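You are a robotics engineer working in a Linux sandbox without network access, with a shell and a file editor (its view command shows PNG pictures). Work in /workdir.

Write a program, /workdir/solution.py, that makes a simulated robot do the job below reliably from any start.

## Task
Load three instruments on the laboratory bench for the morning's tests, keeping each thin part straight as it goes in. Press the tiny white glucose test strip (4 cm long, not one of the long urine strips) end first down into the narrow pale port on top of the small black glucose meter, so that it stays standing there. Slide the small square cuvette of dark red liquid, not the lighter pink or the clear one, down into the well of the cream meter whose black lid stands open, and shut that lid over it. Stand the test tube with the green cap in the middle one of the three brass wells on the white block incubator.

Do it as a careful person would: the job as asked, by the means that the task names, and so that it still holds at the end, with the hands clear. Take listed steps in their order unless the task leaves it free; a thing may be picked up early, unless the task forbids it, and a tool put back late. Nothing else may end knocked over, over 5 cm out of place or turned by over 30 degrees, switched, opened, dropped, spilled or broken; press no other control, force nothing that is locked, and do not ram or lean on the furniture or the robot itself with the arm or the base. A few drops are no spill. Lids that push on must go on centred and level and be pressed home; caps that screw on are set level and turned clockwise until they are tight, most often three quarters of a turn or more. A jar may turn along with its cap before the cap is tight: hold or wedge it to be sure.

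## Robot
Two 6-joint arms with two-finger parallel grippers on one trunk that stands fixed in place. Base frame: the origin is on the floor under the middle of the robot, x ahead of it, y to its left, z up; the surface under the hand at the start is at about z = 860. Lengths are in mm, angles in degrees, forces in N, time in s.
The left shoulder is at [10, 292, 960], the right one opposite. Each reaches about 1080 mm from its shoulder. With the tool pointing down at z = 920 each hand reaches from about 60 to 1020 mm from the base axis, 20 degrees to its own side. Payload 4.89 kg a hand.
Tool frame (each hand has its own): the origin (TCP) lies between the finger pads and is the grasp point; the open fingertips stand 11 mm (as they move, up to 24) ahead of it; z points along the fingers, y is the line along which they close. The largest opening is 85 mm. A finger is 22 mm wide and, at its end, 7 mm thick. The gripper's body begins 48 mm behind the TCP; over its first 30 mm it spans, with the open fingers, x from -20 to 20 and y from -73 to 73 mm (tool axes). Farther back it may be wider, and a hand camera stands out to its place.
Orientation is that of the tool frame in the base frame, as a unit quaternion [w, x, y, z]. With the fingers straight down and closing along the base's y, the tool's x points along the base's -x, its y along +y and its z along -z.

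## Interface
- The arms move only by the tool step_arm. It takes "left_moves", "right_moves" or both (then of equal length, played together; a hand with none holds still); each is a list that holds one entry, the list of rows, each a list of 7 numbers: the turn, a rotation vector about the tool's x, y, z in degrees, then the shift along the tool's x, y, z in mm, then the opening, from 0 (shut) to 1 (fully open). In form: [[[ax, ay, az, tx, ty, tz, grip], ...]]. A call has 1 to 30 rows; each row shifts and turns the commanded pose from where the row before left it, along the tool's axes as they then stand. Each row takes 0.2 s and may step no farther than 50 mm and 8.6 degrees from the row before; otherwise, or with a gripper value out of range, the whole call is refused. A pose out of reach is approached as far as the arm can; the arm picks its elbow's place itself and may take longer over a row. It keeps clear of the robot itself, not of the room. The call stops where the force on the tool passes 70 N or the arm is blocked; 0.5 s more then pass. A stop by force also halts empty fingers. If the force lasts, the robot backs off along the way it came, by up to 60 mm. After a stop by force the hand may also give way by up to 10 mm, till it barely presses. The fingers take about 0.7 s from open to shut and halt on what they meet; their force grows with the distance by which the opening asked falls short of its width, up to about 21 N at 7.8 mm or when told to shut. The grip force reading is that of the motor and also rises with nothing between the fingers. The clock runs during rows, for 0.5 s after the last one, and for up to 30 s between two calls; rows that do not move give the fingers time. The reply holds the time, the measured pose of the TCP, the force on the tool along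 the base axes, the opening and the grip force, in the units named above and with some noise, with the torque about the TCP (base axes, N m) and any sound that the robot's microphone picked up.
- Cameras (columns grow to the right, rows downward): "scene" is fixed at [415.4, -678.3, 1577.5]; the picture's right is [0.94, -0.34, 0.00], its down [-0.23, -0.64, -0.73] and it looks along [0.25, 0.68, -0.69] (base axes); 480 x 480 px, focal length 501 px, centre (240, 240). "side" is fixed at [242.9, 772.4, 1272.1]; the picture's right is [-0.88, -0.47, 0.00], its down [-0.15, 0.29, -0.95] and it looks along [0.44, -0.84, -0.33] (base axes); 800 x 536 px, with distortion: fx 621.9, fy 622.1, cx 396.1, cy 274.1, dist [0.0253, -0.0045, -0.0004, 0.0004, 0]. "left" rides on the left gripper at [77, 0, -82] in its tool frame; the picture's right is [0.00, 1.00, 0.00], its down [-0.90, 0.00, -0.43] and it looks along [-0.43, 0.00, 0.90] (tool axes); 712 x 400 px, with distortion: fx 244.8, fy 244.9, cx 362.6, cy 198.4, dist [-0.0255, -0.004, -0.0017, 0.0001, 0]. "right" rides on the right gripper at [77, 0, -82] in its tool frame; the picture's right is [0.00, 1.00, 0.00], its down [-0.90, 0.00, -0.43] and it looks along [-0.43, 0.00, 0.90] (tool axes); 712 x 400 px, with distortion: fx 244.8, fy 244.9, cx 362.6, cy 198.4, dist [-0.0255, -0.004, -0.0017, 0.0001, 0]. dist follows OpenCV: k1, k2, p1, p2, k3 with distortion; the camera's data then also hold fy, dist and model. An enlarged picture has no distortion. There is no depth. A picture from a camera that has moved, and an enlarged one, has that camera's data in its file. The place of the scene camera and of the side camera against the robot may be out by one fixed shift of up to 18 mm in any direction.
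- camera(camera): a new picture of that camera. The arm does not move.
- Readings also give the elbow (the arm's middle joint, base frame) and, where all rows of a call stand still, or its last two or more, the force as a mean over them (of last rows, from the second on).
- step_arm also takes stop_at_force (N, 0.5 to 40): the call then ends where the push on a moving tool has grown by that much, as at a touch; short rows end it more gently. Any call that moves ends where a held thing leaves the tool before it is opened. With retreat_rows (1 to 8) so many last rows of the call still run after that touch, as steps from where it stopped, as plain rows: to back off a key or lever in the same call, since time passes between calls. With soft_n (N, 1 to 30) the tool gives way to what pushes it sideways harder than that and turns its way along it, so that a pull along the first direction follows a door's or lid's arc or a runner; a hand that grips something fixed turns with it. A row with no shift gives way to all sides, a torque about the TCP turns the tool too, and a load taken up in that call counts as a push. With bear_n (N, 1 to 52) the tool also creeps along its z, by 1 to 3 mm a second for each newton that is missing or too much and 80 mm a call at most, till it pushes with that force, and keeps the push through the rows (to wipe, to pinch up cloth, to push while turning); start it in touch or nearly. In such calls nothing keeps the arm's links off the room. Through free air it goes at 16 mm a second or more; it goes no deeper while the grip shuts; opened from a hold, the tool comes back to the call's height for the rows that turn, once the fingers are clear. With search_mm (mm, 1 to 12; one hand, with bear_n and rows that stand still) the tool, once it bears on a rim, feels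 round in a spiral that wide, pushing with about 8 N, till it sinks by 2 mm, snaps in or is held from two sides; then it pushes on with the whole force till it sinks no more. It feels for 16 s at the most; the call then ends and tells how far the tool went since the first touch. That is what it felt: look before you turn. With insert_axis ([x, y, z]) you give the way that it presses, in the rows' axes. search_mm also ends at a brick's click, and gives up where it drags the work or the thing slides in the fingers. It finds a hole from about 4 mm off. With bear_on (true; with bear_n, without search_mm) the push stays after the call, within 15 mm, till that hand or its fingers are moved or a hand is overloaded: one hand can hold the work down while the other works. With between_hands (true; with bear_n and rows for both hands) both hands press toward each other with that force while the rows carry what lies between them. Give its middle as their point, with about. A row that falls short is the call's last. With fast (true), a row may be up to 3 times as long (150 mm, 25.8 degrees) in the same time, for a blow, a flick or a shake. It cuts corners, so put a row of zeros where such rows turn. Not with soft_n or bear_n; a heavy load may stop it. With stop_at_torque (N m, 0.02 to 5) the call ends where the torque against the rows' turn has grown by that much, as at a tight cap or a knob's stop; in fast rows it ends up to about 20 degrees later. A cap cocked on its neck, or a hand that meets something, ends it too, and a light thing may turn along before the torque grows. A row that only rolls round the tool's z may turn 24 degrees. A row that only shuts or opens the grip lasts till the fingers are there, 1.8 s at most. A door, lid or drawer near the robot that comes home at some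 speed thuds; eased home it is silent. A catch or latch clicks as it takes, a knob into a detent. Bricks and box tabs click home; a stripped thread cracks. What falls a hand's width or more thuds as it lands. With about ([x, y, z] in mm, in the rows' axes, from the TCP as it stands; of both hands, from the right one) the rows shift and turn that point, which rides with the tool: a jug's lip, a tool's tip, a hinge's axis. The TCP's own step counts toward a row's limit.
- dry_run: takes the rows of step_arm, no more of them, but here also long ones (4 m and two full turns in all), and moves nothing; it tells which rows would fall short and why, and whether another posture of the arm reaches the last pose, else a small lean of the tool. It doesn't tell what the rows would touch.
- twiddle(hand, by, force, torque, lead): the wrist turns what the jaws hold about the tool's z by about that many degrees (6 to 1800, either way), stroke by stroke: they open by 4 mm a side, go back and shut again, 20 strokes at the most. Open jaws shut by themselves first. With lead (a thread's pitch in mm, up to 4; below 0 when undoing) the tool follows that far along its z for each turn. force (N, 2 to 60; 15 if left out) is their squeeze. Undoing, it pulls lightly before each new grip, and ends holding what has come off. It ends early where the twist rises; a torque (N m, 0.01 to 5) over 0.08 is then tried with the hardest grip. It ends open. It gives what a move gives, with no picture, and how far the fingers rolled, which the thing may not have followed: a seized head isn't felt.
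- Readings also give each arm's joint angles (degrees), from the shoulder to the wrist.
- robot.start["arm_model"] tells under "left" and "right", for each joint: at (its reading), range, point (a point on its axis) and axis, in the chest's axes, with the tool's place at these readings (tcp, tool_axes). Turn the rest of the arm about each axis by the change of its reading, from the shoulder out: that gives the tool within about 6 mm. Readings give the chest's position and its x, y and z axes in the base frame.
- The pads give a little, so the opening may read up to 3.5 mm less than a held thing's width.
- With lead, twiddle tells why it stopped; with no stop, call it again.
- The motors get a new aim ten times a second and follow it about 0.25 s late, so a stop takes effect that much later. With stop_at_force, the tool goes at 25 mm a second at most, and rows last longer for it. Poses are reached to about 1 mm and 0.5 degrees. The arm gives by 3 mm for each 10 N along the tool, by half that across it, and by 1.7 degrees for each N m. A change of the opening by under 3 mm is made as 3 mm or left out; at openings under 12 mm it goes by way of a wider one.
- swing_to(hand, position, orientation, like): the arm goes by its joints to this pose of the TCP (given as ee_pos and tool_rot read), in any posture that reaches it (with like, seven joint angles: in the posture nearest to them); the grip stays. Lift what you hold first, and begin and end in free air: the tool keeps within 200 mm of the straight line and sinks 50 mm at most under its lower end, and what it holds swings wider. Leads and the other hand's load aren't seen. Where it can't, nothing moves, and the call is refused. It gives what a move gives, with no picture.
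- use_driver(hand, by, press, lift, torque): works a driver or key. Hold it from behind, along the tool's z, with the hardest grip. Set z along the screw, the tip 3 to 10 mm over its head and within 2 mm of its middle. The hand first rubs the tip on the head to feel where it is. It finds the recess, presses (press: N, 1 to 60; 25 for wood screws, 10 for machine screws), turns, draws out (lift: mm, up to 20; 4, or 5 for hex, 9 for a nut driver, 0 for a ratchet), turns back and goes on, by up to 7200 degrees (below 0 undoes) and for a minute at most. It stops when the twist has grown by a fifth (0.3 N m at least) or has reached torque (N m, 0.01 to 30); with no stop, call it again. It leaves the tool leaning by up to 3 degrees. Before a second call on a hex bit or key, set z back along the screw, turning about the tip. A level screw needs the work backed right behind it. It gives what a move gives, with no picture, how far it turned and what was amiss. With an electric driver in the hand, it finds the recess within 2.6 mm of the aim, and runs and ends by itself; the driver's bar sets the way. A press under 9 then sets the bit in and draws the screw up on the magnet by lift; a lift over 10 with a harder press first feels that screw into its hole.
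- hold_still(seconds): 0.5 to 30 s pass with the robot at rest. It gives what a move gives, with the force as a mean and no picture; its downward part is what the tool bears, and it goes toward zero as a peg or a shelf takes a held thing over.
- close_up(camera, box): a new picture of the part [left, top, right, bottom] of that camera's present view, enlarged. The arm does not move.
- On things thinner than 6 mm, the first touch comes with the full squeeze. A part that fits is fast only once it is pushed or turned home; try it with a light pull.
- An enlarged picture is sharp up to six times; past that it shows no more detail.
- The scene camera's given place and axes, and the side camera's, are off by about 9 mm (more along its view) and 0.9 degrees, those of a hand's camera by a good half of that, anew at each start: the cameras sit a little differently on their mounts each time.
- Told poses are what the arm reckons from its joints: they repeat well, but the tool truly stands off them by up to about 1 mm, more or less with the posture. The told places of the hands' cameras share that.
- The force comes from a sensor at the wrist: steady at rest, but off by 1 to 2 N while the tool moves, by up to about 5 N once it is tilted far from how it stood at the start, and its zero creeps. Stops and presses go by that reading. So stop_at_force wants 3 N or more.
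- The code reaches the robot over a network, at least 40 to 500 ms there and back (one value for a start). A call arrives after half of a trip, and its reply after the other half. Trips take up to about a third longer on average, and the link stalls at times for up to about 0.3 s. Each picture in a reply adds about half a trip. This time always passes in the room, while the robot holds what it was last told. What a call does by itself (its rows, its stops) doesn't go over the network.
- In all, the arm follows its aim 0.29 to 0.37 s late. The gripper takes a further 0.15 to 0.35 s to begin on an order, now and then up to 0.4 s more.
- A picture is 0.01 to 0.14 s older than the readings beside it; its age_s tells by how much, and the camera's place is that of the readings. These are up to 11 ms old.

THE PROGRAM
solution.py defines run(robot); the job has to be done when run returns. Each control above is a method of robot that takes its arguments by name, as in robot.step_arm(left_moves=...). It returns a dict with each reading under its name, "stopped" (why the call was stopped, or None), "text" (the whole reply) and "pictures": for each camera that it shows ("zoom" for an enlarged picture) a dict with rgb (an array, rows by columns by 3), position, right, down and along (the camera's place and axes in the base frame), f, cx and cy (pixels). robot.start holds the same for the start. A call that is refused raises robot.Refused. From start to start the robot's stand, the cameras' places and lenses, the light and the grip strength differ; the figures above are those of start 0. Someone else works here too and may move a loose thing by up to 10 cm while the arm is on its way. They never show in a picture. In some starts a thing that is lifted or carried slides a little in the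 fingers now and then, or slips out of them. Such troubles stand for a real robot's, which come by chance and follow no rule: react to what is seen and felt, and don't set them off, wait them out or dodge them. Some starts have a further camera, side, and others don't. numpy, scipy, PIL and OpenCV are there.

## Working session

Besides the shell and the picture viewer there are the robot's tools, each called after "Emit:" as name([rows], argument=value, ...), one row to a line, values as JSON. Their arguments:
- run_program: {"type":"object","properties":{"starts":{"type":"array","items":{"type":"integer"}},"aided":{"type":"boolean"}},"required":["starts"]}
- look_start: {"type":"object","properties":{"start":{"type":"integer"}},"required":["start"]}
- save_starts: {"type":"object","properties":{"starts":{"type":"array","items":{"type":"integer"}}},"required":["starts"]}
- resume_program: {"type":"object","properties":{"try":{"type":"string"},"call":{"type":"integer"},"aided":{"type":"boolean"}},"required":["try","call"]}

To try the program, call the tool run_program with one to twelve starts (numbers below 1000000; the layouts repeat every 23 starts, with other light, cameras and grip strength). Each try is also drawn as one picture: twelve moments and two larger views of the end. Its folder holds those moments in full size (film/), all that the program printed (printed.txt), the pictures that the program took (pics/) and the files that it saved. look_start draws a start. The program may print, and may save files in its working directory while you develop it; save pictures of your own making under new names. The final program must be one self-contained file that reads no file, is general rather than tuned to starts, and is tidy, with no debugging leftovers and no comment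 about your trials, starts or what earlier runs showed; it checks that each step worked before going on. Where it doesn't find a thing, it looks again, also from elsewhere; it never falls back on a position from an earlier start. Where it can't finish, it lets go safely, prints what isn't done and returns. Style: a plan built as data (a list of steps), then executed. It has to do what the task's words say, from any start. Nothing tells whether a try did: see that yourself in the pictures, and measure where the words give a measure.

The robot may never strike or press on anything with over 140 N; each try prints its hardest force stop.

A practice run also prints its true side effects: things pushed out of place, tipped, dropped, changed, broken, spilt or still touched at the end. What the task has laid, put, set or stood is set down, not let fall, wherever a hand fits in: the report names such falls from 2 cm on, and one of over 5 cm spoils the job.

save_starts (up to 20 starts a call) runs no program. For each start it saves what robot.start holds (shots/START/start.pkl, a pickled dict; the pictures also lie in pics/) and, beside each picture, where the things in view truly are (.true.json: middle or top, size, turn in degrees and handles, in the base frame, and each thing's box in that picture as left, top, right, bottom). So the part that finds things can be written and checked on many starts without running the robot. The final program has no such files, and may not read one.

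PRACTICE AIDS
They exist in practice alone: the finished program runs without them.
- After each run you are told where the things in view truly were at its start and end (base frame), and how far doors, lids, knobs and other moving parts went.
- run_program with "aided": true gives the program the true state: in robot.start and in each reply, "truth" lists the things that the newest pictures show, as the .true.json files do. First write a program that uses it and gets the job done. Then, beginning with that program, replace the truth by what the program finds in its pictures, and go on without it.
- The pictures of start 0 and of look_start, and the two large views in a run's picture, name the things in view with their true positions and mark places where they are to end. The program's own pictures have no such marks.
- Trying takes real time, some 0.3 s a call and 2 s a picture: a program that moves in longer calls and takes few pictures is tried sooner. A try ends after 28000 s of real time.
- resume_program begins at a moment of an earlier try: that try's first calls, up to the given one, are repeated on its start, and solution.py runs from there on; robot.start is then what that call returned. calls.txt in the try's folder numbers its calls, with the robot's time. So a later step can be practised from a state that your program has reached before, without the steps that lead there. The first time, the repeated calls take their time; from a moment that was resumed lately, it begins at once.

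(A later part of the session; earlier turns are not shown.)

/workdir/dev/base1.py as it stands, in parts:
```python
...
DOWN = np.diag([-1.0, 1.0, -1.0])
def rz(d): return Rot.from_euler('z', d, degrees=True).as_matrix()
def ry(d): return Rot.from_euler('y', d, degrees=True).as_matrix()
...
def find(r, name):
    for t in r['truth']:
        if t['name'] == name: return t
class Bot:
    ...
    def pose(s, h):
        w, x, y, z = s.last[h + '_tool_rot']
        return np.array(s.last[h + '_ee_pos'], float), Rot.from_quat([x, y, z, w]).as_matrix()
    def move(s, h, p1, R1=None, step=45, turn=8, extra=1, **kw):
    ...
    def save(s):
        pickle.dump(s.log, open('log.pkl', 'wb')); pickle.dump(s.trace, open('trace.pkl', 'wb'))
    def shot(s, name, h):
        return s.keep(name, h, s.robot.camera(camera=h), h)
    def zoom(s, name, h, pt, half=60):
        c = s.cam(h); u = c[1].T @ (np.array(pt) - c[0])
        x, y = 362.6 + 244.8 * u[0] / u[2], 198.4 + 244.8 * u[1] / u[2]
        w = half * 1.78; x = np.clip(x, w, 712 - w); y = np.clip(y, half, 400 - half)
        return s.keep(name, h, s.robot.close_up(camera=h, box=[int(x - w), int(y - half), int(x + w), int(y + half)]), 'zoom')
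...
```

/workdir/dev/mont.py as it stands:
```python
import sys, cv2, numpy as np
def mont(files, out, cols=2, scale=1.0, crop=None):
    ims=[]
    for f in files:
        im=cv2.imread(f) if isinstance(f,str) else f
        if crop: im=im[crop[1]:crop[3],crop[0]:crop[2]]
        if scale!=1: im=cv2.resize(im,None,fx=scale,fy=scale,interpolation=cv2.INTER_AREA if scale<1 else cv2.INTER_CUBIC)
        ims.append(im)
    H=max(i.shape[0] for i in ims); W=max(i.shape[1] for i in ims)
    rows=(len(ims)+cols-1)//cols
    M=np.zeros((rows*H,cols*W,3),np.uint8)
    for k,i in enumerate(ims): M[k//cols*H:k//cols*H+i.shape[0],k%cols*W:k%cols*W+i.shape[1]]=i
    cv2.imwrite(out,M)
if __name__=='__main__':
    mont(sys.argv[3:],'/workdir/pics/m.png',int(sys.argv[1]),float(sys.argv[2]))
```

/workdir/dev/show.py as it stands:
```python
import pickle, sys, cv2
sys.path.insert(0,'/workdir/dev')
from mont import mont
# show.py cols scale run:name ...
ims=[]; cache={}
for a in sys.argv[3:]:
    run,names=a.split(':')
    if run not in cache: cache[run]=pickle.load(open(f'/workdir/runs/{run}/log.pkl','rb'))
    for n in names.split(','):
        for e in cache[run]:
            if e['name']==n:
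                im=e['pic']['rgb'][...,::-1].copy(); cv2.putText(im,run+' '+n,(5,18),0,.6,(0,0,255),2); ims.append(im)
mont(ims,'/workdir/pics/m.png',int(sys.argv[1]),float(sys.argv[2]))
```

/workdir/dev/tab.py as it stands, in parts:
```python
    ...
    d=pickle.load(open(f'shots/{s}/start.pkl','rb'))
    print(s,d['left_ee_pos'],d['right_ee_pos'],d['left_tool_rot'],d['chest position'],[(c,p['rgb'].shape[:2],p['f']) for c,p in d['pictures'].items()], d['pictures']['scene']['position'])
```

View /workdir/pics/m.png

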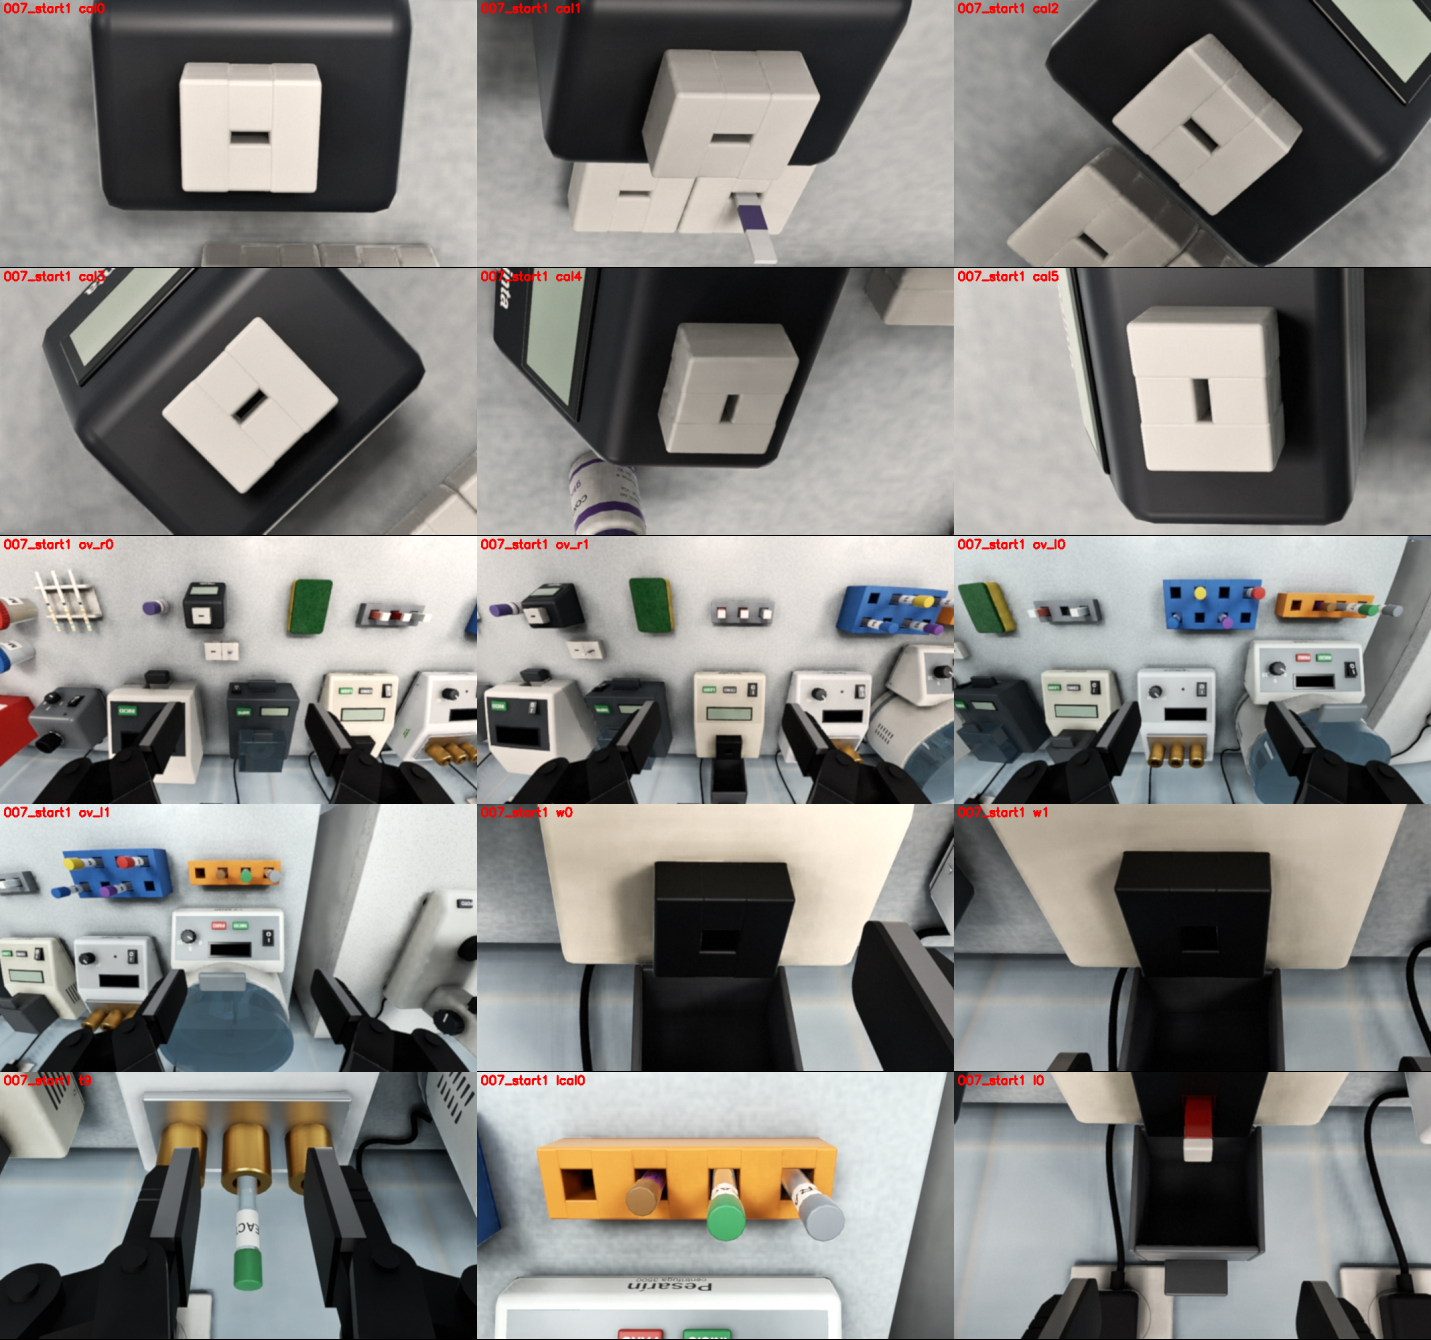

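```bash
cd /workdir; cat dev/base1.py - > solution.py <<'E'

def run(robot):
    b = Bot(robot)
    try: job(b)
    finally: b.save()
def job(b):
    def T(n):
        t = find(b.last, n); return np.array(t.get('centre', t.get('top')))
    for h, sy in (('right', -1), ('left', 1)):
        b.move(h, [330, 250 * sy, 1150], ry(30) @ DOWN, extra=2)
        p, R = b.pose(h)
        for k, y in enumerate((-46, 46)): b.zoom('f%s%d' % (h[0], k), h, p + R @ [0, y, -6], 60)
        b.zoom('f%sb' % h[0], h, p + R @ [0, 0, -6], 100)
    h = 'right'
    b.move(h, [540, -400, 1100], DOWN, extra=2); b.shot('sv_r0', h); b.zoom('sv_r0z', h, [600, -400, 860], 110)
    b.move(h, [540, -130, 1100], DOWN, extra=2); b.shot('sv_r1', h); b.zoom('sv_r1z', h, [600, -130, 860], 110)
    b.move(h, [720, -130, 1100], ry(-25) @ DOWN, extra=2); b.shot('sv_r2', h)
    b.move(h, [500, -300, 1150], DOWN)
    h = 'left'
    b.move(h, [540, 380, 1130], DOWN, extra=2); b.shot('sv_l0', h); b.zoom('sv_l0z', h, [600, 380, 860], 110)
    b.move(h, [720, 180, 1130], ry(-25) @ DOWN, extra=2); b.shot('sv_l1', h)
    W = T('block incubator middle well')
    b.move(h, W + [-110, 0, 150], ry(-20) @ DOWN, extra=2); b.zoom('i0', h, W + [0, 0, 30], 55)
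    b.move(h, W + [-6, 0, 150], ry(-40) @ DOWN, extra=2); b.zoom('i1', h, W + [0, 0, 30], 75)
    b.move(h, W + [-100, 60, 130], rz(-20) @ ry(-30) @ DOWN, extra=2); b.zoom('i2', h, W + [0, 0, 30], 55)
E
```

```text
(no output)
```

Emit:
run_program(starts=[1,2,3,4,5,6], aided=true)

```text
start 1: the program ran to its end; ended at 28 s after 28 calls; force stops 0; side effects: none; picture: runs/008_start1/film.png
truly, at the start (base frame, mm): glucose strip middle [640.0, -430.0, 884.0], turned -90.0 degrees; glucose meter strip port top [560.0, -470.0, 920.0], turned -90.0 degrees; sample cuvette middle [560.0, -110.0, 888.0], turned -90.0 degrees; haemoglobin meter cuvette well top [855.0, -130.0, 932.0], turned -90.0 degrees; haemoglobin meter lid middle [936.0, -130.0, 977.0], turned to 95.0 degrees (shut 0.0, open 95.0); reagent tube middle [550.0, 400.0, 915.0], turned -90.0 degrees; block incubator middle well top [855.0, 100.0, 948.0], turned -90.0 degrees; blood tube middle [530.0, 150.0, 915.0], turned -90.0 degrees; blood tube middle [570.0, 110.0, 915.0], turned -90.0 degrees; blood tube middle [530.0, 230.0, 915.0], turned -90.0 degrees; blood tube middle [570.0, 190.0, 915.0], turned -90.0 degrees; sponge middle [550.0, -280.0, 876.0]; sample rack middle [550.0, 170.0, 885.0], turned -90.0 degrees; sealed specimen pot middle [848.0, -291.0, 1357.0], turned -86.0 degrees; sealed specimen pot middle [848.0, -377.0, 1357.0], turned -85.0 degrees; glucose meter middle [545.0, -470.0, 897.0], turned -90.0 degrees
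truly, at the end (base frame, mm): glucose strip middle [640.0, -430.0, 884.0], turned -90.0 degrees; glucose meter strip port top [560.0, -470.0, 920.0], turned -90.0 degrees; sample cuvette middle [560.0, -110.0, 888.0], turned -90.0 degrees; haemoglobin meter cuvette well top [855.0, -130.0, 932.0], turned -90.0 degrees; haemoglobin meter lid middle [936.0, -130.0, 977.0], turned to 95.0 degrees (shut 0.0, open 95.0); reagent tube middle [550.0, 400.0, 915.0], turned -90.0 degrees; block incubator middle well top [855.0, 100.0, 948.0], turned -90.0 degrees; block incubator power switch middle [717.0, 155.0, 910.0], turned to -0.0 degrees (shut 0.0, open 24.0); block incubator heat dial middle [718.0, 58.0, 919.0], turned to 0.0 degrees (shut 0.0, open 90.0); block incubator middle [800.0, 100.0, 922.0], turned -90.0 degrees; centrifuge timer dial middle [657.0, 294.0, 932.0], turned to 0.0 degrees (shut 0.0, open 120.0); centrifuge lid middle [828.0, 365.0, 1023.0], turned to -0.0 degrees (shut 0.0, open 72.0); centrifuge plug middle [988.0, 230.0, 1050.0], turned -90.0 degrees; blood tube middle [570.0, 190.0, 915.0], turned -90.0 degrees; blood tube middle [570.0, 110.0, 915.0], turned -90.0 degrees; block incubator plug middle [988.0, 30.0, 1050.0], turned -90.0 degrees
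truly, parts that move: haemoglobin meter lid turns from 0 (shut) to 95 (open) degrees: 95 at the start, 95 to 95 on the way, 95 at the end; label printer print key slides from 0 (shut) to 2 (open) mm: -0 at the start, -0 to -0 on the way, -0 at the end; label printer power switch turns from 0 (shut) to 24 (open) degrees: -0 at the start, -0 to -0 on the way, -0 at the end; urine strip reader power switch turns from 0 (shut) to 24 (open) degrees: -0 at the start, -0 to -0 on the way, -0 at the end; haemoglobin meter zero key slides from 0 (shut) to 2 (open) mm: -0 at the start, -0 to -0 on the way, -0 at the end; haemoglobin meter read key slides from 0 (shut) to 2 (open) mm: -0 at the start, -0 to -0 on the way, -0 at the end; haemoglobin meter power switch turns from 0 (shut) to 24 (open) degrees: -0 at the start, -0 to -0 on the way, -0 at the end; block incubator heat dial turns from 0 (shut) to 90 (open) degrees: 0 at the start, 0 to 0 on the way, 0 at the end

start 2: the program ran to its end; ended at 35 s after 28 calls; force stops 0; side effects: none; picture: runs/008_start2/film.png
truly, at the start (base frame, mm): glucose strip middle [640.0, -380.0, 884.0], turned -90.0 degrees; glucose meter strip port top [560.0, -420.0, 920.0], turned -90.0 degrees; sample cuvette middle [560.0, -60.0, 888.0], turned -90.0 degrees; haemoglobin meter cuvette well top [855.0, -80.0, 932.0], turned -90.0 degrees; haemoglobin meter lid middle [936.0, -80.0, 977.0], turned to 95.0 degrees (shut 0.0, open 95.0); reagent tube middle [550.0, 450.0, 915.0], turned -90.0 degrees; block incubator middle well top [855.0, 150.0, 948.0], turned -90.0 degrees; sponge middle [550.0, -230.0, 876.0]; control cuvette middle [560.0, -100.0, 888.0], turned -90.0 degrees; strip canister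 middle [840.0, -165.0, 1382.0], turned -88.0 degrees; cuvette stand middle [560.0, -60.0, 870.0], turned -90.0 degrees; strip canister middle [839.0, -96.0, 1382.0], turned -79.0 degrees; haemoglobin meter read key middle [719.0, -125.0, 902.0], slid to -0.0 (shut 0.0, open 2.0); blank cuvette middle [560.0, -20.0, 888.0], turned -90.0 degrees; glucose meter middle [545.0, -420.0, 897.0], turned -90.0 degrees; label printer print key middle [750.0, -350.0, 937.0], slid to -0.0 (shut 0.0, open 2.0)
truly, at the end (base frame, mm): glucose strip middle [640.0, -380.0, 884.0], turned -90.0 degrees; glucose meter strip port top [560.0, -420.0, 920.0], turned -90.0 degrees; sample cuvette middle [560.0, -60.0, 888.0], turned -90.0 degrees; haemoglobin meter cuvette well top [855.0, -80.0, 932.0], turned -90.0 degrees; haemoglobin meter lid middle [936.0, -80.0, 977.0], turned to 95.0 degrees (shut 0.0, open 95.0); reagent tube middle [550.0, 450.0, 915.0], turned -90.0 degrees; block incubator middle well top [855.0, 150.0, 948.0], turned -90.0 degrees; block incubator power switch middle [717.0, 205.0, 910.0], turned to -0.0 degrees (shut 0.0, open 24.0); block incubator heat dial middle [718.0, 108.0, 919.0], turned to 0.0 degrees (shut 0.0, open 90.0); block incubator middle [800.0, 150.0, 922.0], turned -90.0 degrees; centrifuge timer dial middle [658.0, 344.0, 932.0], turned to 0.0 degrees (shut 0.0, open 120.0); centrifuge lid middle [828.0, 415.0, 1023.0], turned to -0.0 degrees (shut 0.0, open 72.0); centrifuge plug middle [988.0, 280.0, 1050.0], turned -90.0 degrees; blood tube middle [570.0, 240.0, 915.0], turned -90.0 degrees; blood tube middle [570.0, 160.0, 915.0], turned -90.0 degrees; block incubator plug middle [988.0, 80.0, 1050.0], turned -90.0 degrees
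truly, parts that move: haemoglobin meter lid turns from 0 (shut) to 95 (open) degrees: 95 at the start, 95 to 95 on the way, 95 at the end; haemoglobin meter read key slides from 0 (shut) to 2 (open) mm: -0 at the start, -0 to -0 on the way, -0 at the end; label printer print key slides from 0 (shut) to 2 (open) mm: -0 at the start, -0 to -0 on the way, -0 at the end; label printer power switch turns from 0 (shut) to 24 (open) degrees: -0 at the start, -0 to -0 on the way, -0 at the end; urine strip reader power switch turns from 0 (shut) to 24 (open) degrees: -0 at the start, -0 to -0 on the way, -0 at the end; haemoglobin meter zero key slides from 0 (shut) to 2 (open) mm: -0 at the start, -0 to -0 on the way, -0 at the end; haemoglobin meter power switch turns from 0 (shut) to 24 (open) degrees: -0 at the start, -0 to -0 on the way, -0 at the end; label printer lid turns from 0 (shut) to 95 (open) degrees: -0 at the start, -0 to -0 on the way, -0 at the end

start 3: the program ran to its end; ended at 36 s after 28 calls; force stops 0; side effects: none; picture: runs/008_start3/film.png
truly, at the start (base frame, mm): glucose strip middle [690.0, -380.0, 884.0], turned -90.0 degrees; glucose meter strip port top [610.0, -420.0, 920.0], turned -90.0 degrees; sample cuvette middle [610.0, -60.0, 888.0], turned -90.0 degrees; haemoglobin meter cuvette well top [905.0, -80.0, 932.0], turned -90.0 degrees; haemoglobin meter lid middle [986.0, -80.0, 977.0], turned to 95.0 degrees (shut 0.0, open 95.0); reagent tube middle [600.0, 450.0, 915.0], turned -90.0 degrees; block incubator middle well top [905.0, 150.0, 948.0], turned -90.0 degrees; blood tube middle [580.0, 200.0, 915.0], turned -90.0 degrees; blood tube middle [620.0, 160.0, 915.0], turned -90.0 degrees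; sponge middle [600.0, -230.0, 876.0]; blood tube middle [620.0, 240.0, 915.0], turned -90.0 degrees; blood tube middle [580.0, 280.0, 915.0], turned -90.0 degrees; sample rack middle [600.0, 220.0, 885.0], turned -90.0 degrees; glucose meter middle [595.0, -420.0, 897.0], turned -90.0 degrees; control cuvette middle [610.0, -100.0, 888.0], turned -90.0 degrees; blank cuvette middle [610.0, -20.0, 888.0], turned -90.0 degrees
truly, at the end (base frame, mm): glucose strip middle [690.0, -380.0, 884.0], turned -90.0 degrees; glucose meter strip port top [610.0, -420.0, 920.0], turned -90.0 degrees; sample cuvette middle [610.0, -60.0, 888.0], turned -90.0 degrees; haemoglobin meter cuvette well top [905.0, -80.0, 932.0], turned -90.0 degrees; haemoglobin meter lid middle [986.0, -80.0, 977.0], turned to 95.0 degrees (shut 0.0, open 95.0); reagent tube middle [600.0, 450.0, 915.0], turned -90.0 degrees; block incubator middle well top [905.0, 150.0, 948.0], turned -90.0 degrees; block incubator power switch middle [767.0, 205.0, 910.0], turned to -0.0 degrees (shut 0.0, open 24.0); block incubator heat dial middle [768.0, 108.0, 919.0], turned to 0.0 degrees (shut 0.0, open 90.0); block incubator middle [850.0, 150.0, 922.0], turned -90.0 degrees; centrifuge timer dial middle [708.0, 344.0, 932.0], turned to 0.0 degrees (shut 0.0, open 120.0); centrifuge lid middle [878.0, 415.0, 1023.0], turned to -0.0 degrees (shut 0.0, open 72.0); centrifuge plug middle [1038.0, 280.0, 1050.0], turned -90.0 degrees; blood tube middle [620.0, 240.0, 915.0], turned -90.0 degrees; blood tube middle [620.0, 160.0, 915.0], turned -90.0 degrees; block incubator plug middle [1038.0, 80.0, 1050.0], turned -90.0 degrees
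truly, parts that move: haemoglobin meter lid turns from 0 (shut) to 95 (open) degrees: 95 at the start, 95 to 95 on the way, 95 at the end; label printer power switch turns from 0 (shut) to 24 (open) degrees: -0 at the start, -0 to -0 on the way, -0 at the end; label printer print key slides from 0 (shut) to 2 (open) mm: -0 at the start, -0 to -0 on the way, -0 at the end; urine strip reader power switch turns from 0 (shut) to 24 (open) degrees: -0 at the start, -0 to -0 on the way, -0 at the end; haemoglobin meter read key slides from 0 (shut) to 2 (open) mm: -0 at the start, -0 to -0 on the way, -0 at the end; haemoglobin meter zero key slides from 0 (shut) to 2 (open) mm: -0 at the start, -0 to -0 on the way, -0 at the end; haemoglobin meter power switch turns from 0 (shut) to 24 (open) degrees: -0 at the start, -0 to -0 on the way, -0 at the end; centrifuge timer dial turns from 0 (shut) to 120 (open) degrees: 0 at the start, 0 to 0 on the way, 0 at the end

start 4: the program ran to its end; ended at 36 s after 28 calls; force stops 0; side effects: none; picture: runs/008_start4/film.png
truly, at the start (base frame, mm): glucose strip middle [640.0, -430.0, 884.0], turned -90.0 degrees; glucose meter strip port top [560.0, -470.0, 920.0], turned -90.0 degrees; sample cuvette middle [560.0, -110.0, 888.0], turned -90.0 degrees; haemoglobin meter cuvette well top [855.0, -130.0, 932.0], turned -90.0 degrees; haemoglobin meter lid middle [936.0, -130.0, 977.0], turned to 95.0 degrees (shut 0.0, open 95.0); reagent tube middle [550.0, 400.0, 915.0], turned -90.0 degrees; block incubator middle well top [855.0, 100.0, 948.0], turned -90.0 degrees; sponge middle [550.0, -280.0, 876.0]; glucose meter middle [545.0, -470.0, 897.0], turned -90.0 degrees; blood tube middle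 [530.0, 150.0, 915.0], turned -90.0 degrees; control cuvette middle [560.0, -150.0, 888.0], turned -90.0 degrees; blood tube middle [530.0, 230.0, 915.0], turned -90.0 degrees; blood tube middle [570.0, 110.0, 915.0], turned -90.0 degrees; blood tube middle [570.0, 190.0, 915.0], turned -90.0 degrees; dropper cap middle [550.0, -560.0, 911.0], turned -90.0 degrees; label printer print key middle [750.0, -400.0, 937.0], slid to -0.0 (shut 0.0, open 2.0)
truly, at the end (base frame, mm): glucose strip middle [640.0, -430.0, 884.0], turned -90.0 degrees; glucose meter strip port top [560.0, -470.0, 920.0], turned -90.0 degrees; sample cuvette middle [560.0, -110.0, 888.0], turned -90.0 degrees; haemoglobin meter cuvette well top [855.0, -130.0, 932.0], turned -90.0 degrees; haemoglobin meter lid middle [936.0, -130.0, 977.0], turned to 95.0 degrees (shut 0.0, open 95.0); reagent tube middle [550.0, 400.0, 915.0], turned -90.0 degrees; block incubator middle well top [855.0, 100.0, 948.0], turned -90.0 degrees; block incubator power switch middle [717.0, 155.0, 910.0], turned to -0.0 degrees (shut 0.0, open 24.0); block incubator heat dial middle [718.0, 58.0, 919.0], turned to 0.0 degrees (shut 0.0, open 90.0); block incubator middle [800.0, 100.0, 922.0], turned -90.0 degrees; centrifuge timer dial middle [657.0, 294.0, 932.0], turned to 0.0 degrees (shut 0.0, open 120.0); centrifuge lid middle [828.0, 365.0, 1023.0], turned to -0.0 degrees (shut 0.0, open 72.0); centrifuge plug middle [988.0, 230.0, 1050.0], turned -90.0 degrees; blood tube middle [570.0, 190.0, 915.0], turned -90.0 degrees; blood tube middle [570.0, 110.0, 915.0], turned -90.0 degrees; block incubator plug middle [988.0, 30.0, 1050.0], turned -90.0 degrees
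truly, parts that move: haemoglobin meter lid turns from 0 (shut) to 95 (open) degrees: 95 at the start, 95 to 95 on the way, 95 at the end; label printer print key slides from 0 (shut) to 2 (open) mm: -0 at the start, -0 to -0 on the way, -0 at the end; label printer power switch turns from 0 (shut) to 24 (open) degrees: -0 at the start, -0 to -0 on the way, -0 at the end; urine strip reader power switch turns from 0 (shut) to 24 (open) degrees: -0 at the start, -0 to -0 on the way, -0 at the end; haemoglobin meter zero key slides from 0 (shut) to 2 (open) mm: -0 at the start, -0 to -0 on the way, -0 at the end; haemoglobin meter read key slides from 0 (shut) to 2 (open) mm: -0 at the start, -0 to -0 on the way, -0 at the end; haemoglobin meter power switch turns from 0 (shut) to 24 (open) degrees: -0 at the start, -0 to -0 on the way, -0 at the end; block incubator heat dial turns from 0 (shut) to 90 (open) degrees: 0 at the start, 0 to 0 on the way, 0 at the end

start 5: the program ran to its end; ended at 32 s after 28 calls; force stops 0; side effects: none; picture: runs/008_start5/film.png
truly, at the start (base frame, mm): glucose strip middle [640.0, -380.0, 884.0], turned -90.0 degrees; glucose meter strip port top [560.0, -420.0, 920.0], turned -90.0 degrees; sample cuvette middle [560.0, -60.0, 888.0], turned -90.0 degrees; haemoglobin meter cuvette well top [855.0, -80.0, 932.0], turned -90.0 degrees; haemoglobin meter lid middle [936.0, -80.0, 977.0], turned to 95.0 degrees (shut 0.0, open 95.0); reagent tube middle [550.0, 450.0, 915.0], turned -90.0 degrees; block incubator middle well top [855.0, 150.0, 948.0], turned -90.0 degrees; sponge middle [550.0, -230.0, 876.0]; blood tube middle [530.0, 200.0, 915.0], turned -90.0 degrees; blood tube middle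 [570.0, 160.0, 915.0], turned -90.0 degrees; glucose meter middle [545.0, -420.0, 897.0], turned -90.0 degrees; label printer print key middle [750.0, -350.0, 937.0], slid to -0.0 (shut 0.0, open 2.0); blood tube middle [570.0, 240.0, 915.0], turned -90.0 degrees; control cuvette middle [560.0, -100.0, 888.0], turned -90.0 degrees; label printer power switch middle [718.0, -366.0, 902.0], turned to -0.0 degrees (shut 0.0, open 24.0); blood tube middle [530.0, 280.0, 915.0], turned -90.0 degrees
truly, at the end (base frame, mm): glucose strip middle [640.0, -380.0, 884.0], turned -90.0 degrees; glucose meter strip port top [560.0, -420.0, 920.0], turned -90.0 degrees; sample cuvette middle [560.0, -60.0, 888.0], turned -90.0 degrees; haemoglobin meter cuvette well top [855.0, -80.0, 932.0], turned -90.0 degrees; haemoglobin meter lid middle [936.0, -80.0, 977.0], turned to 95.0 degrees (shut 0.0, open 95.0); reagent tube middle [550.0, 450.0, 915.0], turned -90.0 degrees; block incubator middle well top [855.0, 150.0, 948.0], turned -90.0 degrees; block incubator power switch middle [717.0, 205.0, 910.0], turned to -0.0 degrees (shut 0.0, open 24.0); block incubator heat dial middle [718.0, 108.0, 919.0], turned to 0.0 degrees (shut 0.0, open 90.0); block incubator middle [800.0, 150.0, 922.0], turned -90.0 degrees; centrifuge timer dial middle [658.0, 344.0, 932.0], turned to 0.0 degrees (shut 0.0, open 120.0); centrifuge lid middle [828.0, 415.0, 1023.0], turned to -0.0 degrees (shut 0.0, open 72.0); centrifuge plug middle [988.0, 280.0, 1050.0], turned -90.0 degrees; blood tube middle [570.0, 240.0, 915.0], turned -90.0 degrees; blood tube middle [570.0, 160.0, 915.0], turned -90.0 degrees; block incubator plug middle [988.0, 80.0, 1050.0], turned -90.0 degrees
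truly, parts that move: haemoglobin meter lid turns from 0 (shut) to 95 (open) degrees: 95 at the start, 95 to 95 on the way, 95 at the end; label printer print key slides from 0 (shut) to 2 (open) mm: -0 at the start, -0 to -0 on the way, -0 at the end; label printer power switch turns from 0 (shut) to 24 (open) degrees: -0 at the start, -0 to -0 on the way, -0 at the end; urine strip reader power switch turns from 0 (shut) to 24 (open) degrees: -0 at the start, -0 to -0 on the way, -0 at the end; haemoglobin meter read key slides from 0 (shut) to 2 (open) mm: -0 at the start, -0 to -0 on the way, -0 at the end; haemoglobin meter zero key slides from 0 (shut) to 2 (open) mm: -0 at the start, -0 to -0 on the way, -0 at the end; haemoglobin meter power switch turns from 0 (shut) to 24 (open) degrees: -0 at the start, -0 to -0 on the way, -0 at the end; label printer lid turns from 0 (shut) to 95 (open) degrees: -0 at the start, -0 to -0 on the way, -0 at the end

start 6: the program ran to its end; ended at 34 s after 28 calls; force stops 0; side effects: none; picture: runs/008_start6/film.png
truly, at the start (base frame, mm): glucose strip middle [690.0, -380.0, 884.0], turned -90.0 degrees; glucose meter strip port top [610.0, -420.0, 920.0], turned -90.0 degrees; sample cuvette middle [610.0, -60.0, 888.0], turned -90.0 degrees; haemoglobin meter cuvette well top [905.0, -80.0, 932.0], turned -90.0 degrees; haemoglobin meter lid middle [986.0, -80.0, 977.0], turned to 95.0 degrees (shut 0.0, open 95.0); reagent tube middle [600.0, 450.0, 915.0], turned -90.0 degrees; block incubator middle well top [905.0, 150.0, 948.0], turned -90.0 degrees; blood tube middle [580.0, 200.0, 915.0], turned -90.0 degrees; blood tube middle [620.0, 160.0, 915.0], turned -90.0 degrees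; blood tube middle [580.0, 280.0, 915.0], turned -90.0 degrees; blood tube middle [620.0, 240.0, 915.0], turned -90.0 degrees; sample rack middle [600.0, 220.0, 885.0], turned -90.0 degrees; blank cuvette middle [610.0, -20.0, 888.0], turned -90.0 degrees; cuvette stand middle [610.0, -60.0, 870.0], turned -90.0 degrees; sponge middle [600.0, -230.0, 876.0]; centrifuge timer dial middle [708.0, 344.0, 932.0], turned to 0.0 degrees (shut 0.0, open 120.0)
truly, at the end (base frame, mm): glucose strip middle [690.0, -380.0, 884.0], turned -90.0 degrees; glucose meter strip port top [610.0, -420.0, 920.0], turned -90.0 degrees; sample cuvette middle [610.0, -60.0, 888.0], turned -90.0 degrees; haemoglobin meter cuvette well top [905.0, -80.0, 932.0], turned -90.0 degrees; haemoglobin meter lid middle [986.0, -80.0, 977.0], turned to 95.0 degrees (shut 0.0, open 95.0); reagent tube middle [600.0, 450.0, 915.0], turned -90.0 degrees; block incubator middle well top [905.0, 150.0, 948.0], turned -90.0 degrees; block incubator power switch middle [767.0, 205.0, 910.0], turned to -0.0 degrees (shut 0.0, open 24.0); block incubator heat dial middle [768.0, 108.0, 919.0], turned to 0.0 degrees (shut 0.0, open 90.0); block incubator middle [850.0, 150.0, 922.0], turned -90.0 degrees; centrifuge timer dial middle [708.0, 344.0, 932.0], turned to 0.0 degrees (shut 0.0, open 120.0); centrifuge lid middle [878.0, 415.0, 1023.0], turned to -0.0 degrees (shut 0.0, open 72.0); centrifuge plug middle [1038.0, 280.0, 1050.0], turned -90.0 degrees; blood tube middle [620.0, 240.0, 915.0], turned -90.0 degrees; blood tube middle [620.0, 160.0, 915.0], turned -90.0 degrees; block incubator plug middle [1038.0, 80.0, 1050.0], turned -90.0 degrees
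truly, parts that move: haemoglobin meter lid turns from 0 (shut) to 95 (open) degrees: 95 at the start, 95 to 95 on the way, 95 at the end; centrifuge timer dial turns from 0 (shut) to 120 (open) degrees: 0 at the start, 0 to 0 on the way, 0 at the end; label printer power switch turns from 0 (shut) to 24 (open) degrees: -0 at the start, -0 to -0 on the way, -0 at the end; label printer print key slides from 0 (shut) to 2 (open) mm: -0 at the start, -0 to -0 on the way, -0 at the end; urine strip reader power switch turns from 0 (shut) to 24 (open) degrees: -0 at the start, -0 to -0 on the way, -0 at the end; haemoglobin meter read key slides from 0 (shut) to 2 (open) mm: -0 at the start, -0 to -0 on the way, -0 at the end; haemoglobin meter zero key slides from 0 (shut) to 2 (open) mm: -0 at the start, -0 to -0 on the way, -0 at the end; haemoglobin meter power switch turns from 0 (shut) to 24 (open) degrees: -0 at the start, -0 to -0 on the way, -0 at the end
```

```bash
cd /workdir
python3 dev/show.py 2 1 008_start2:fr0,fr1,frb 008_start4:flb
```

```text
(no output)
```

View /workdir/pics/m.png

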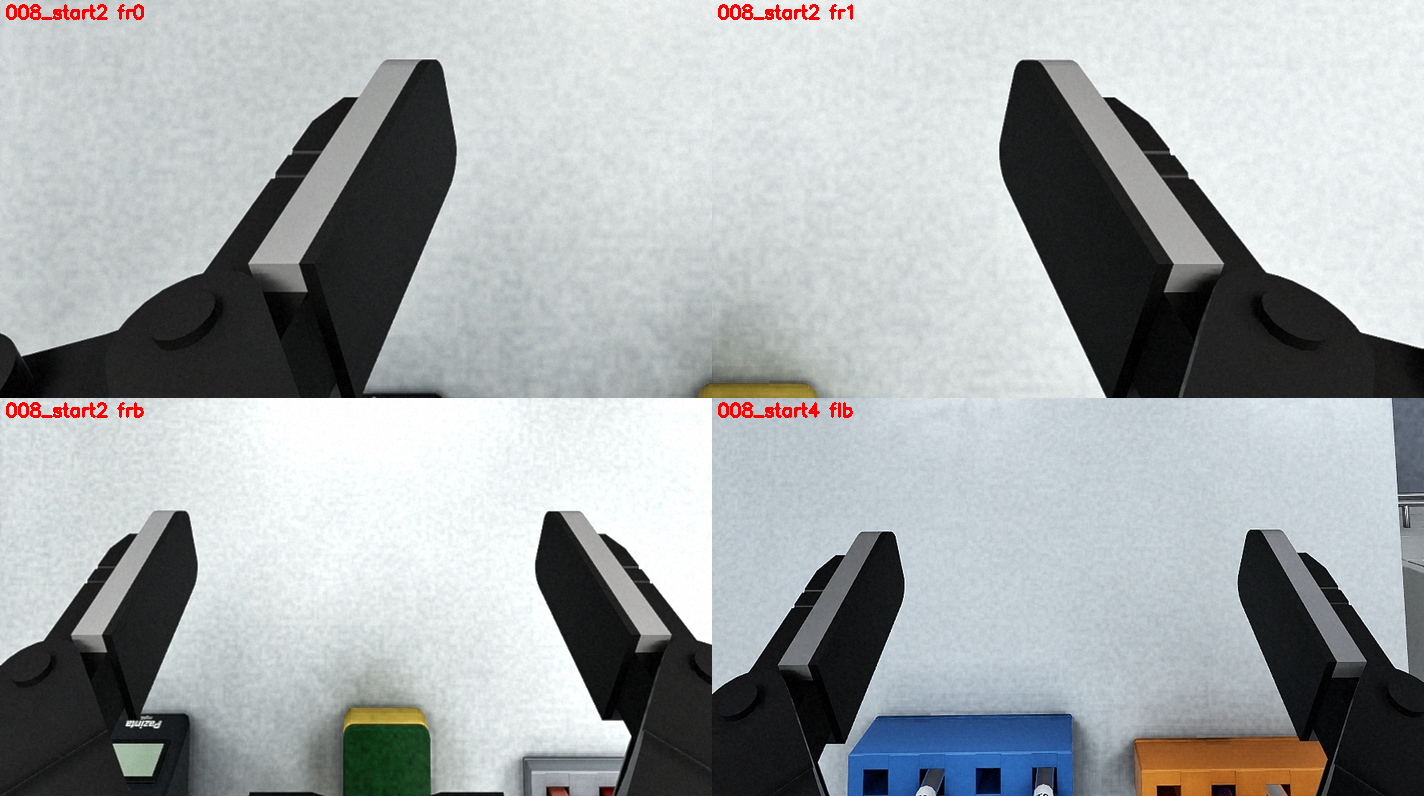

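```bash
cd /workdir; mkdir -p src; cat > src/a_geometry.py <<'E'
"""Loads three bench instruments: strip into the glucose meter, cuvette into the
haemoglobin meter (then its lid is shut), green-capped tube into the incubator.

All places come from the hand cameras. A thing is spotted by its colours in a wide
picture and then measured by fitting the outline of its model to close-ups.
Lengths are in mm, angles in degrees, poses are 4 x 4 matrices in the base frame.
"""
from collections import namedtuple
from itertools import product

import cv2
import numpy as np
from scipy.optimize import least_squares
from scipy.spatial.transform import Rotation


# ---------------------------------------------------------------- geometry

def pose(position=(0, 0, 0), turn=(0, 0, 0)):
    """The pose with this position and this rotation vector."""
    matrix = np.eye(4)
    matrix[:3, :3] = Rotation.from_rotvec(turn, degrees=True).as_matrix()
    matrix[:3, 3] = position
    return matrix


def shift(x=0.0, y=0.0, z=0.0):
    return pose((x, y, z))


def turn(x=0.0, y=0.0, z=0.0):
    return pose(turn=(x, y, z))


def inverse(matrix):
    return np.linalg.inv(matrix)


def apply(matrix, points):
    return np.asarray(points, float) @ matrix[:3, :3].T + matrix[:3, 3]


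def rotation_vector(matrix):
    return Rotation.from_matrix(matrix[:3, :3]).as_rotvec(degrees=True)


def distance(first, second):
    return float(np.linalg.norm(first[:3, 3] - second[:3, 3]))


def angle(first, second):
    return float(np.linalg.norm(rotation_vector(inverse(first) @ second)))


def box(xs, ys, zs, radius=0.0):
    """Points whose hull is the box with these ranges and rounded edges."""
    ranges = np.sort(np.array([xs, ys, zs], float)) + [radius, -radius]
    corners = np.array(list(product(*ranges)))
    if not radius:
        return corners
    ball = np.array([v for v in product((-1, -0.5, 0, 0.5, 1), repeat=3) if max(map(abs, v)) == 1])
    ball = radius * ball / np.linalg.norm(ball, axis=1, keepdims=True)
    return (corners[:, None] + ball).reshape(-1, 3)


def cylinder(radius, heights, y=0.0):
    """Points whose hull is an upright cylinder, or a disc if there is one height."""
    around = np.linspace(0, 2 * np.pi, 36, endpoint=False)
    return np.array([(radius * np.cos(a), y + radius * np.sin(a), z) for z in heights for a in around])
E
cat > src/b_vision.py <<'E'


# ---------------------------------------------------------------- pictures

def ramp(values, low, high):
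    return np.clip((values - low) / (high - low), 0, 1)


# Tones are linear in the colours and serve to find outlines.
TONES = {
    'light': lambda r, g, b: (r + g + b) / 3,
    'dark': lambda r, g, b: -(r + g + b) / 3,
    'red': lambda r, g, b: r - (g + b) / 2,
    'green': lambda r, g, b: g - (r + b) / 2,
    'yellow': lambda r, g, b: (r + g) / 2 - b,
}


class View:
    """A picture with its camera; colours are scaled so that pale greys are about 1."""

    def __init__(self, picture, mount=np.eye(4)):
        self.told = np.eye(4)
        self.told[:3] = np.column_stack([picture[key] for key in ('right', 'down', 'along', 'position')])
        self.told[:3, :3] = Rotation.from_matrix(self.told[:3, :3]).as_matrix()
        self.camera = self.told @ mount
        self.focal = np.array([picture['f'], picture.get('fy', picture['f'])])
        self.centre = np.array([picture['cx'], picture['cy']]) - 0.5
        self.distortion = picture.get('dist', np.zeros(5))
        rgb = np.asarray(picture['rgb'], np.float32)
        self.size = np.array(rgb.shape[1::-1])
        self.rgb = rgb / self.white(rgb)
        self.maps = {}

    @staticmethod
    def white(rgb):
        pixels = rgb[::4, ::4].reshape(-1, 3)
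        high, low = pixels.max(1), pixels.min(1)
        grey = (high > 0.5 * np.percentile(high, 95)) & (high < 250) & (low > 0.75 * high)
        return np.median(pixels[grey], 0) if grey.sum() > 100 else np.float32([180, 180, 180])

    def project(self, points):
        local = apply(inverse(self.camera), points)
        x, y = (local[..., i] / np.maximum(local[..., 2], 1) for i in (0, 1))
        k1, k2, p1, p2, k3 = self.distortion
        r2 = np.minimum(x * x + y * y, 3.5)
        radial = 1 + r2 * (k1 + r2 * (k2 + r2 * k3))
        bent = np.stack([x * radial + 2 * p1 * x * y + p2 * (r2 + 2 * x * x),
                         y * radial + 2 * p2 * x * y + p1 * (r2 + 2 * y * y)], -1)
        return bent * self.focal + self.centre

    def scale(self, point):
        """Pixels for each mm at this point."""
        return self.focal[0] / max(apply(inverse(self.camera), point)[2], 1)

    def shows(self, pixels, margin=3):
        return np.all((pixels > margin) & (pixels < self.size - 1 - margin), -1)

    def sample(self, rule, pixels, blur=1.0):
        """What the rule makes of the colours at these pixels (an array of rows of pixels)."""
        if (rule, blur) not in self.maps:
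            smooth = cv2.GaussianBlur(self.rgb, (0, 0), blur)
            self.maps[rule, blur] = rule(*cv2.split(smooth)).astype(np.float32)
        return cv2.remap(self.maps[rule, blur], pixels.astype(np.float32), None,
                         cv2.INTER_LINEAR, borderMode=cv2.BORDER_REPLICATE)


# ---------------------------------------------------------------- fitting outlines

# A convex part shows more of its tone than what lies round it. `clean` picks the
# points of its outline where that holds.
Part = namedtuple('Part', 'cloud tone clean', defaults=[None])
Outline = namedtuple('Outline', 'view tone points normals')
Fit = namedtuple('Fit', 'pose quality')

FAINTEST_EDGE = 0.012


def outline(view, part, placed, spacing=4.0):
    """Evenly spaced model points on the part's outline, with their outward normals in the picture."""
    pixels = view.project(apply(placed, part.cloud))
    ring = cv2.convexHull(pixels.astype(np.float32), returnPoints=False)[:, 0]
    ring = np.append(ring, ring[0])
    sides = np.diff(pixels[ring], axis=0)
    lengths = np.linalg.norm(sides, axis=1) + 1e-9
    marks = np.append(0, np.cumsum(lengths))
    stations = np.arange(spacing / 2, marks[-1], max(spacing, marks[-1] / 1000))
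    side = np.searchsorted(marks, stations) - 1
    points = np.column_stack([np.interp(stations, marks, part.cloud[ring, i]) for i in range(3)])
    normals = (sides / lengths[:, None])[side, ::-1] * [1, -1]
    good = view.shows(view.project(apply(placed, points)), 6)
    if part.clean:
        good &= part.clean(*points.T)
    return Outline(view, TONES[part.tone], points[good], normals[good])


def outlines(views, parts, placed):
    lines = [outline(view, part, placed) for view in views for part in parts]
    return [line for line in lines if len(line.points)]


def best_offset(lines, placed, reach):
    """The shift in one picture, up to `reach` mm, that lays the outlines on the strongest edges."""
    view = lines[0].view
    span = reach * view.scale(placed[:3, 3])
    steps = np.linspace(-span, span, 2 * int(np.clip(span / 1.5, 1, 40)) + 1)
    offsets = np.array(list(product(steps, steps)))
    score = np.zeros(len(offsets))
    for line in lines:
        pixels = view.project(apply(placed, line.points[::2]))[:, None] + offsets
        across = 3 * line.normals[::2, None]
        fall = view.sample(line.tone, pixels - across, 2.0) - view.sample(line.tone, pixels + across, 2.0)
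        score += np.clip(fall, -0.25, 0.25).sum(0)
    return offsets[np.argmax(score)]


def find_edges(line, pixels, span):
    """For each pixel the strongest fall of the tone along its normal, and whether there is one."""
    steps = np.arange(-span - 1, span + 1.1, 0.5)
    across = pixels[:, None] + steps[:, None] * line.normals[:, None]
    sideways = (line.normals[:, ::-1] * [1, -1])[:, None]
    profile = np.mean([line.view.sample(line.tone, across + s * sideways) for s in (-1.5, 0, 1.5)], 0)
    fall = (profile[:, :-4] - profile[:, 4:]) / 2
    peak = np.argmax(fall, 1)
    inner = np.clip(peak, 1, fall.shape[1] - 2)
    before, top, after = (fall[np.arange(len(fall)), inner + i] for i in (-1, 0, 1))
    between = np.clip((before - after) / (2 * (before - 2 * top + after) - 1e-9), -1, 1)
    along = steps[inner + 2] + 0.5 * between
    return pixels + along[:, None] * line.normals, (peak == inner) & (top > FAINTEST_EDGE)


def fit(views, parts, guess, freedom, reach=5.0):
    """The pose near the guess that lays the parts' outlines on the edges in the views.

    `freedom` is how far the guess may be out, along and about its own axes. The
    quality is the share of the outline that lies on an edge.
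    """
    freedom = np.array(freedom, float)
    change = np.zeros(6)

    def changed(values):
        return guess @ pose(*(values * freedom).reshape(2, 3))

    def misses(values):
        placed = changed(values)
        return np.concatenate([np.sum((line.view.project(apply(placed, line.points)) - edges) * line.normals, 1)
                               for line, edges in zip(lines, targets)])

    for number, span in enumerate((8, 7, 5, 3, 3)):
        placed = changed(change)
        lines = outlines(views, parts, placed)
        if not lines:
            return Fit(guess, 0.0)
        offsets = {view: np.zeros(2) for view in views}
        if number == 0 and reach:
            for view in {line.view for line in lines}:
                offsets[view] = best_offset([line for line in lines if line.view is view], placed, reach)
        starts = [line.view.project(apply(placed, line.points)) + offsets[line.view] for line in lines]
        targets, found = zip(*[find_edges(line, start, span) for line, start in zip(lines, starts)])
        found = np.concatenate(found)
        weights = found * 1.0
        for _ in range(3):
            change = least_squares(lambda values: np.append(weights * misses(values), 3 * values), change).x
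            weights = found / np.hypot(1, misses(change) / (span / 4))
    return Fit(changed(change), float(np.mean(found & (np.abs(misses(change)) < 1.5))))
E
cat > dev/lib.py <<'E'
import pickle, glob, sys
sys.path.insert(0,'/workdir/dev')
from mont import mont
for f in sorted(glob.glob('/workdir/src/[a-c]_*.py')): exec(open(f).read())
np.set_printoptions(precision=2, suppress=True, linewidth=200)
_c={}
def log(run):
    if run not in _c: _c[run]={e['name']:e for e in pickle.load(open(f'/workdir/runs/{run}/log.pkl','rb'))}
    return _c[run]
def tru(e,n):
    t=[t for t in e['truth'] if t['name']==n][0]; return np.array(t.get('centre',t.get('top')))
def tool(e):
    r=e['last']; h=e['hand']; w,x,y,z=r[h+'_tool_rot']; T=np.eye(4); T[:3,:3]=Rotation.from_quat([x,y,z,w]).as_matrix(); T[:3,3]=r[h+'_ee_pos']; return T
def vec(T): return np.r_[T[:3,3],rotation_vector(T)]
def draw(view,parts,placed,k=1,col=(0,255,0),im=None):
    if im is None:
        im=np.clip(view.rgb[...,::-1]*170,0,255).astype(np.uint8).copy()
        if k!=1: im=cv2.resize(im,None,fx=k,fy=k,interpolation=cv2.INTER_CUBIC)
    for l in outlines([view],parts,placed):
        for p in view.project(apply(placed,l.points)): cv2.circle(im,tuple(int(v) for v in ((p+.5)*k-.5)*16),10,col,-1,cv2.LINE_AA,4)
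    return im
def joint(items, model, x0, sig, rounds=(8,6,4,3,3)):
    """items: list of (view, key); model(x, key) -> (parts, placed, mount). numeric joint fit via hull re-evaluation"""
    x=np.array(x0,float); x0=x.copy(); sig=np.array(sig,float)
    def sdist(view,cloud,placed,edges):
        px=view.project(apply(placed,cloud)); ring=cv2.convexHull(px.astype(np.float32),returnPoints=False)[:,0]
        a=px[ring]; s=np.roll(a,-1,0)-a; L=np.linalg.norm(s,axis=1); ok=L>1e-2
        n=(s[ok]/L[ok,None])[:,::-1]*[1,-1]
        return -((edges@n.T)-(a[ok]*n).sum(1)).max(1)
    for span in rounds:
        obs=[]
        for view,key in items:
            parts,placed,mount=model(x,key); view.camera=view.told@mount; o=[]
            for i,p in enumerate(parts):
                l=outline(view,p,placed)
                if len(l.points):
                    e,f=find_edges(l,view.project(apply(placed,l.points)),span); o.append((i,e[f]))
            obs.append(o)
        def res(x):
            out=[]
            for (view,key),o in zip(items,obs):
                parts,placed,mount=model(x,key); view.camera=view.told@mount
                out+=[sdist(view,parts[i].cloud,placed,e) for i,e in o if len(e)]
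            return np.concatenate(out+[(x-x0)/sig*1.0])
        r=least_squares(res,x,loss='soft_l1',f_scale=span/6,diff_step=None,x_scale=sig,max_nfev=8,jac=lambda x:(lambda r0:np.column_stack([(res(x+np.eye(len(x))[i]*.01)-r0)/.01 for i in range(len(x))]))(res(x))); x=r.x
    rr=res(x)[:-len(x)]
    return x,np.median(np.abs(rr))*1.48,np.mean(np.abs(rr)<1.5)
E
cat > dev/t_port.py <<'E'
from lib import *
for s in range(1,9):
    L=log(f'007_start{s}')
    e=L['cal0']; T=tool(e); v=View(e['pic'])
    if s<3: print('mount',vec(inverse(T)@v.told))
    P=pose(tru(e,'glucose meter strip port')+[0,0,14])
    def parts(d): return [Part(box((-d[0],d[0]),(-d[1],d[1]),(-16,0),d[2]),'light',lambda x,y,z:z>-11),Part(box((-d[3],d[3]),(-d[4],d[4]),(d[5],d[5])),'dark')]
    d0=[15,15,1.5,1.4,4.3,-.4]
    views=[View(L['cal%d'%k]['pic']) for k in range(6)]
    f=fit(views[:1],parts(d0),P,[5,5,5,.5,.5,.5],12)
    m0=inverse(views[0].told)@P@inverse(f.pose)@views[0].told
    x,sd,q=joint([(v,0) for v in views],lambda x,k:(parts(x[6:]),P,pose(x[:3],x[3:6])),np.r_[vec(m0),d0],[5,5,5,1,1,1]+[1]*6,(16,12,8,5,3))
    print(s,x,'sd %.2f q %.2f'%(sd,q))
    np.save(f'/workdir/dev/mount_r{s}.npy',x[:6])
    if s==1: mont([draw(v,parts(x[6:]),P) for v in views[:4]],'/workdir/pics/m.png',2,1)
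E
cd dev; time python3 t_port.py
```

```text
mount [ 77.    -0.3  -81.8  -20.11 -19.95  88.43]
1 [-1.    0.08  4.47  0.41 -0.24 -0.45 12.05 14.06  0.97  1.24  3.95 -0.24] sd 0.60 q 0.91
mount [ 76.5   -0.4  -81.9  -19.96 -19.9   88.37]
2 [ 0.03  1.03  0.6   0.52 -0.54 -0.03 11.94 14.14  0.8   1.24  3.95 -1.19] sd 0.79 q 0.80
3 [ 1.59 -7.69  3.13 -0.76 -1.06  0.37 11.9  14.19  1.53  1.22  3.93 -1.81] sd 0.88 q 0.80
4 [ 6.24 -0.13 -1.74  0.05 -0.7  -0.63 12.07 14.14  0.9   1.18  4.03 -0.47] sd 0.87 q 0.82
5 [ 4.02 -6.64 -2.98 -1.92 -0.22  0.44 12.   14.18  1.13  1.28  4.04 -1.08] sd 0.84 q 0.89
6 [-0.75  1.98 13.54 -0.26  0.49 -0.29 11.95 13.97  2.29  1.18  3.97 -1.88] sd 1.06 q 0.78
7 [ 6.63  4.94  9.88 -0.26  0.35  0.08 11.87 14.09  0.72  1.23  3.9  -0.82] sd 0.81 q 0.80
8 [ 2.86  1.85  5.87  0.93 -0.62  0.23 11.94 13.92  0.04  1.22  3.92  0.44] sd 0.67 q 0.87
real	0m9.773s
user	0m15.503s
sys	0m0.562s
```

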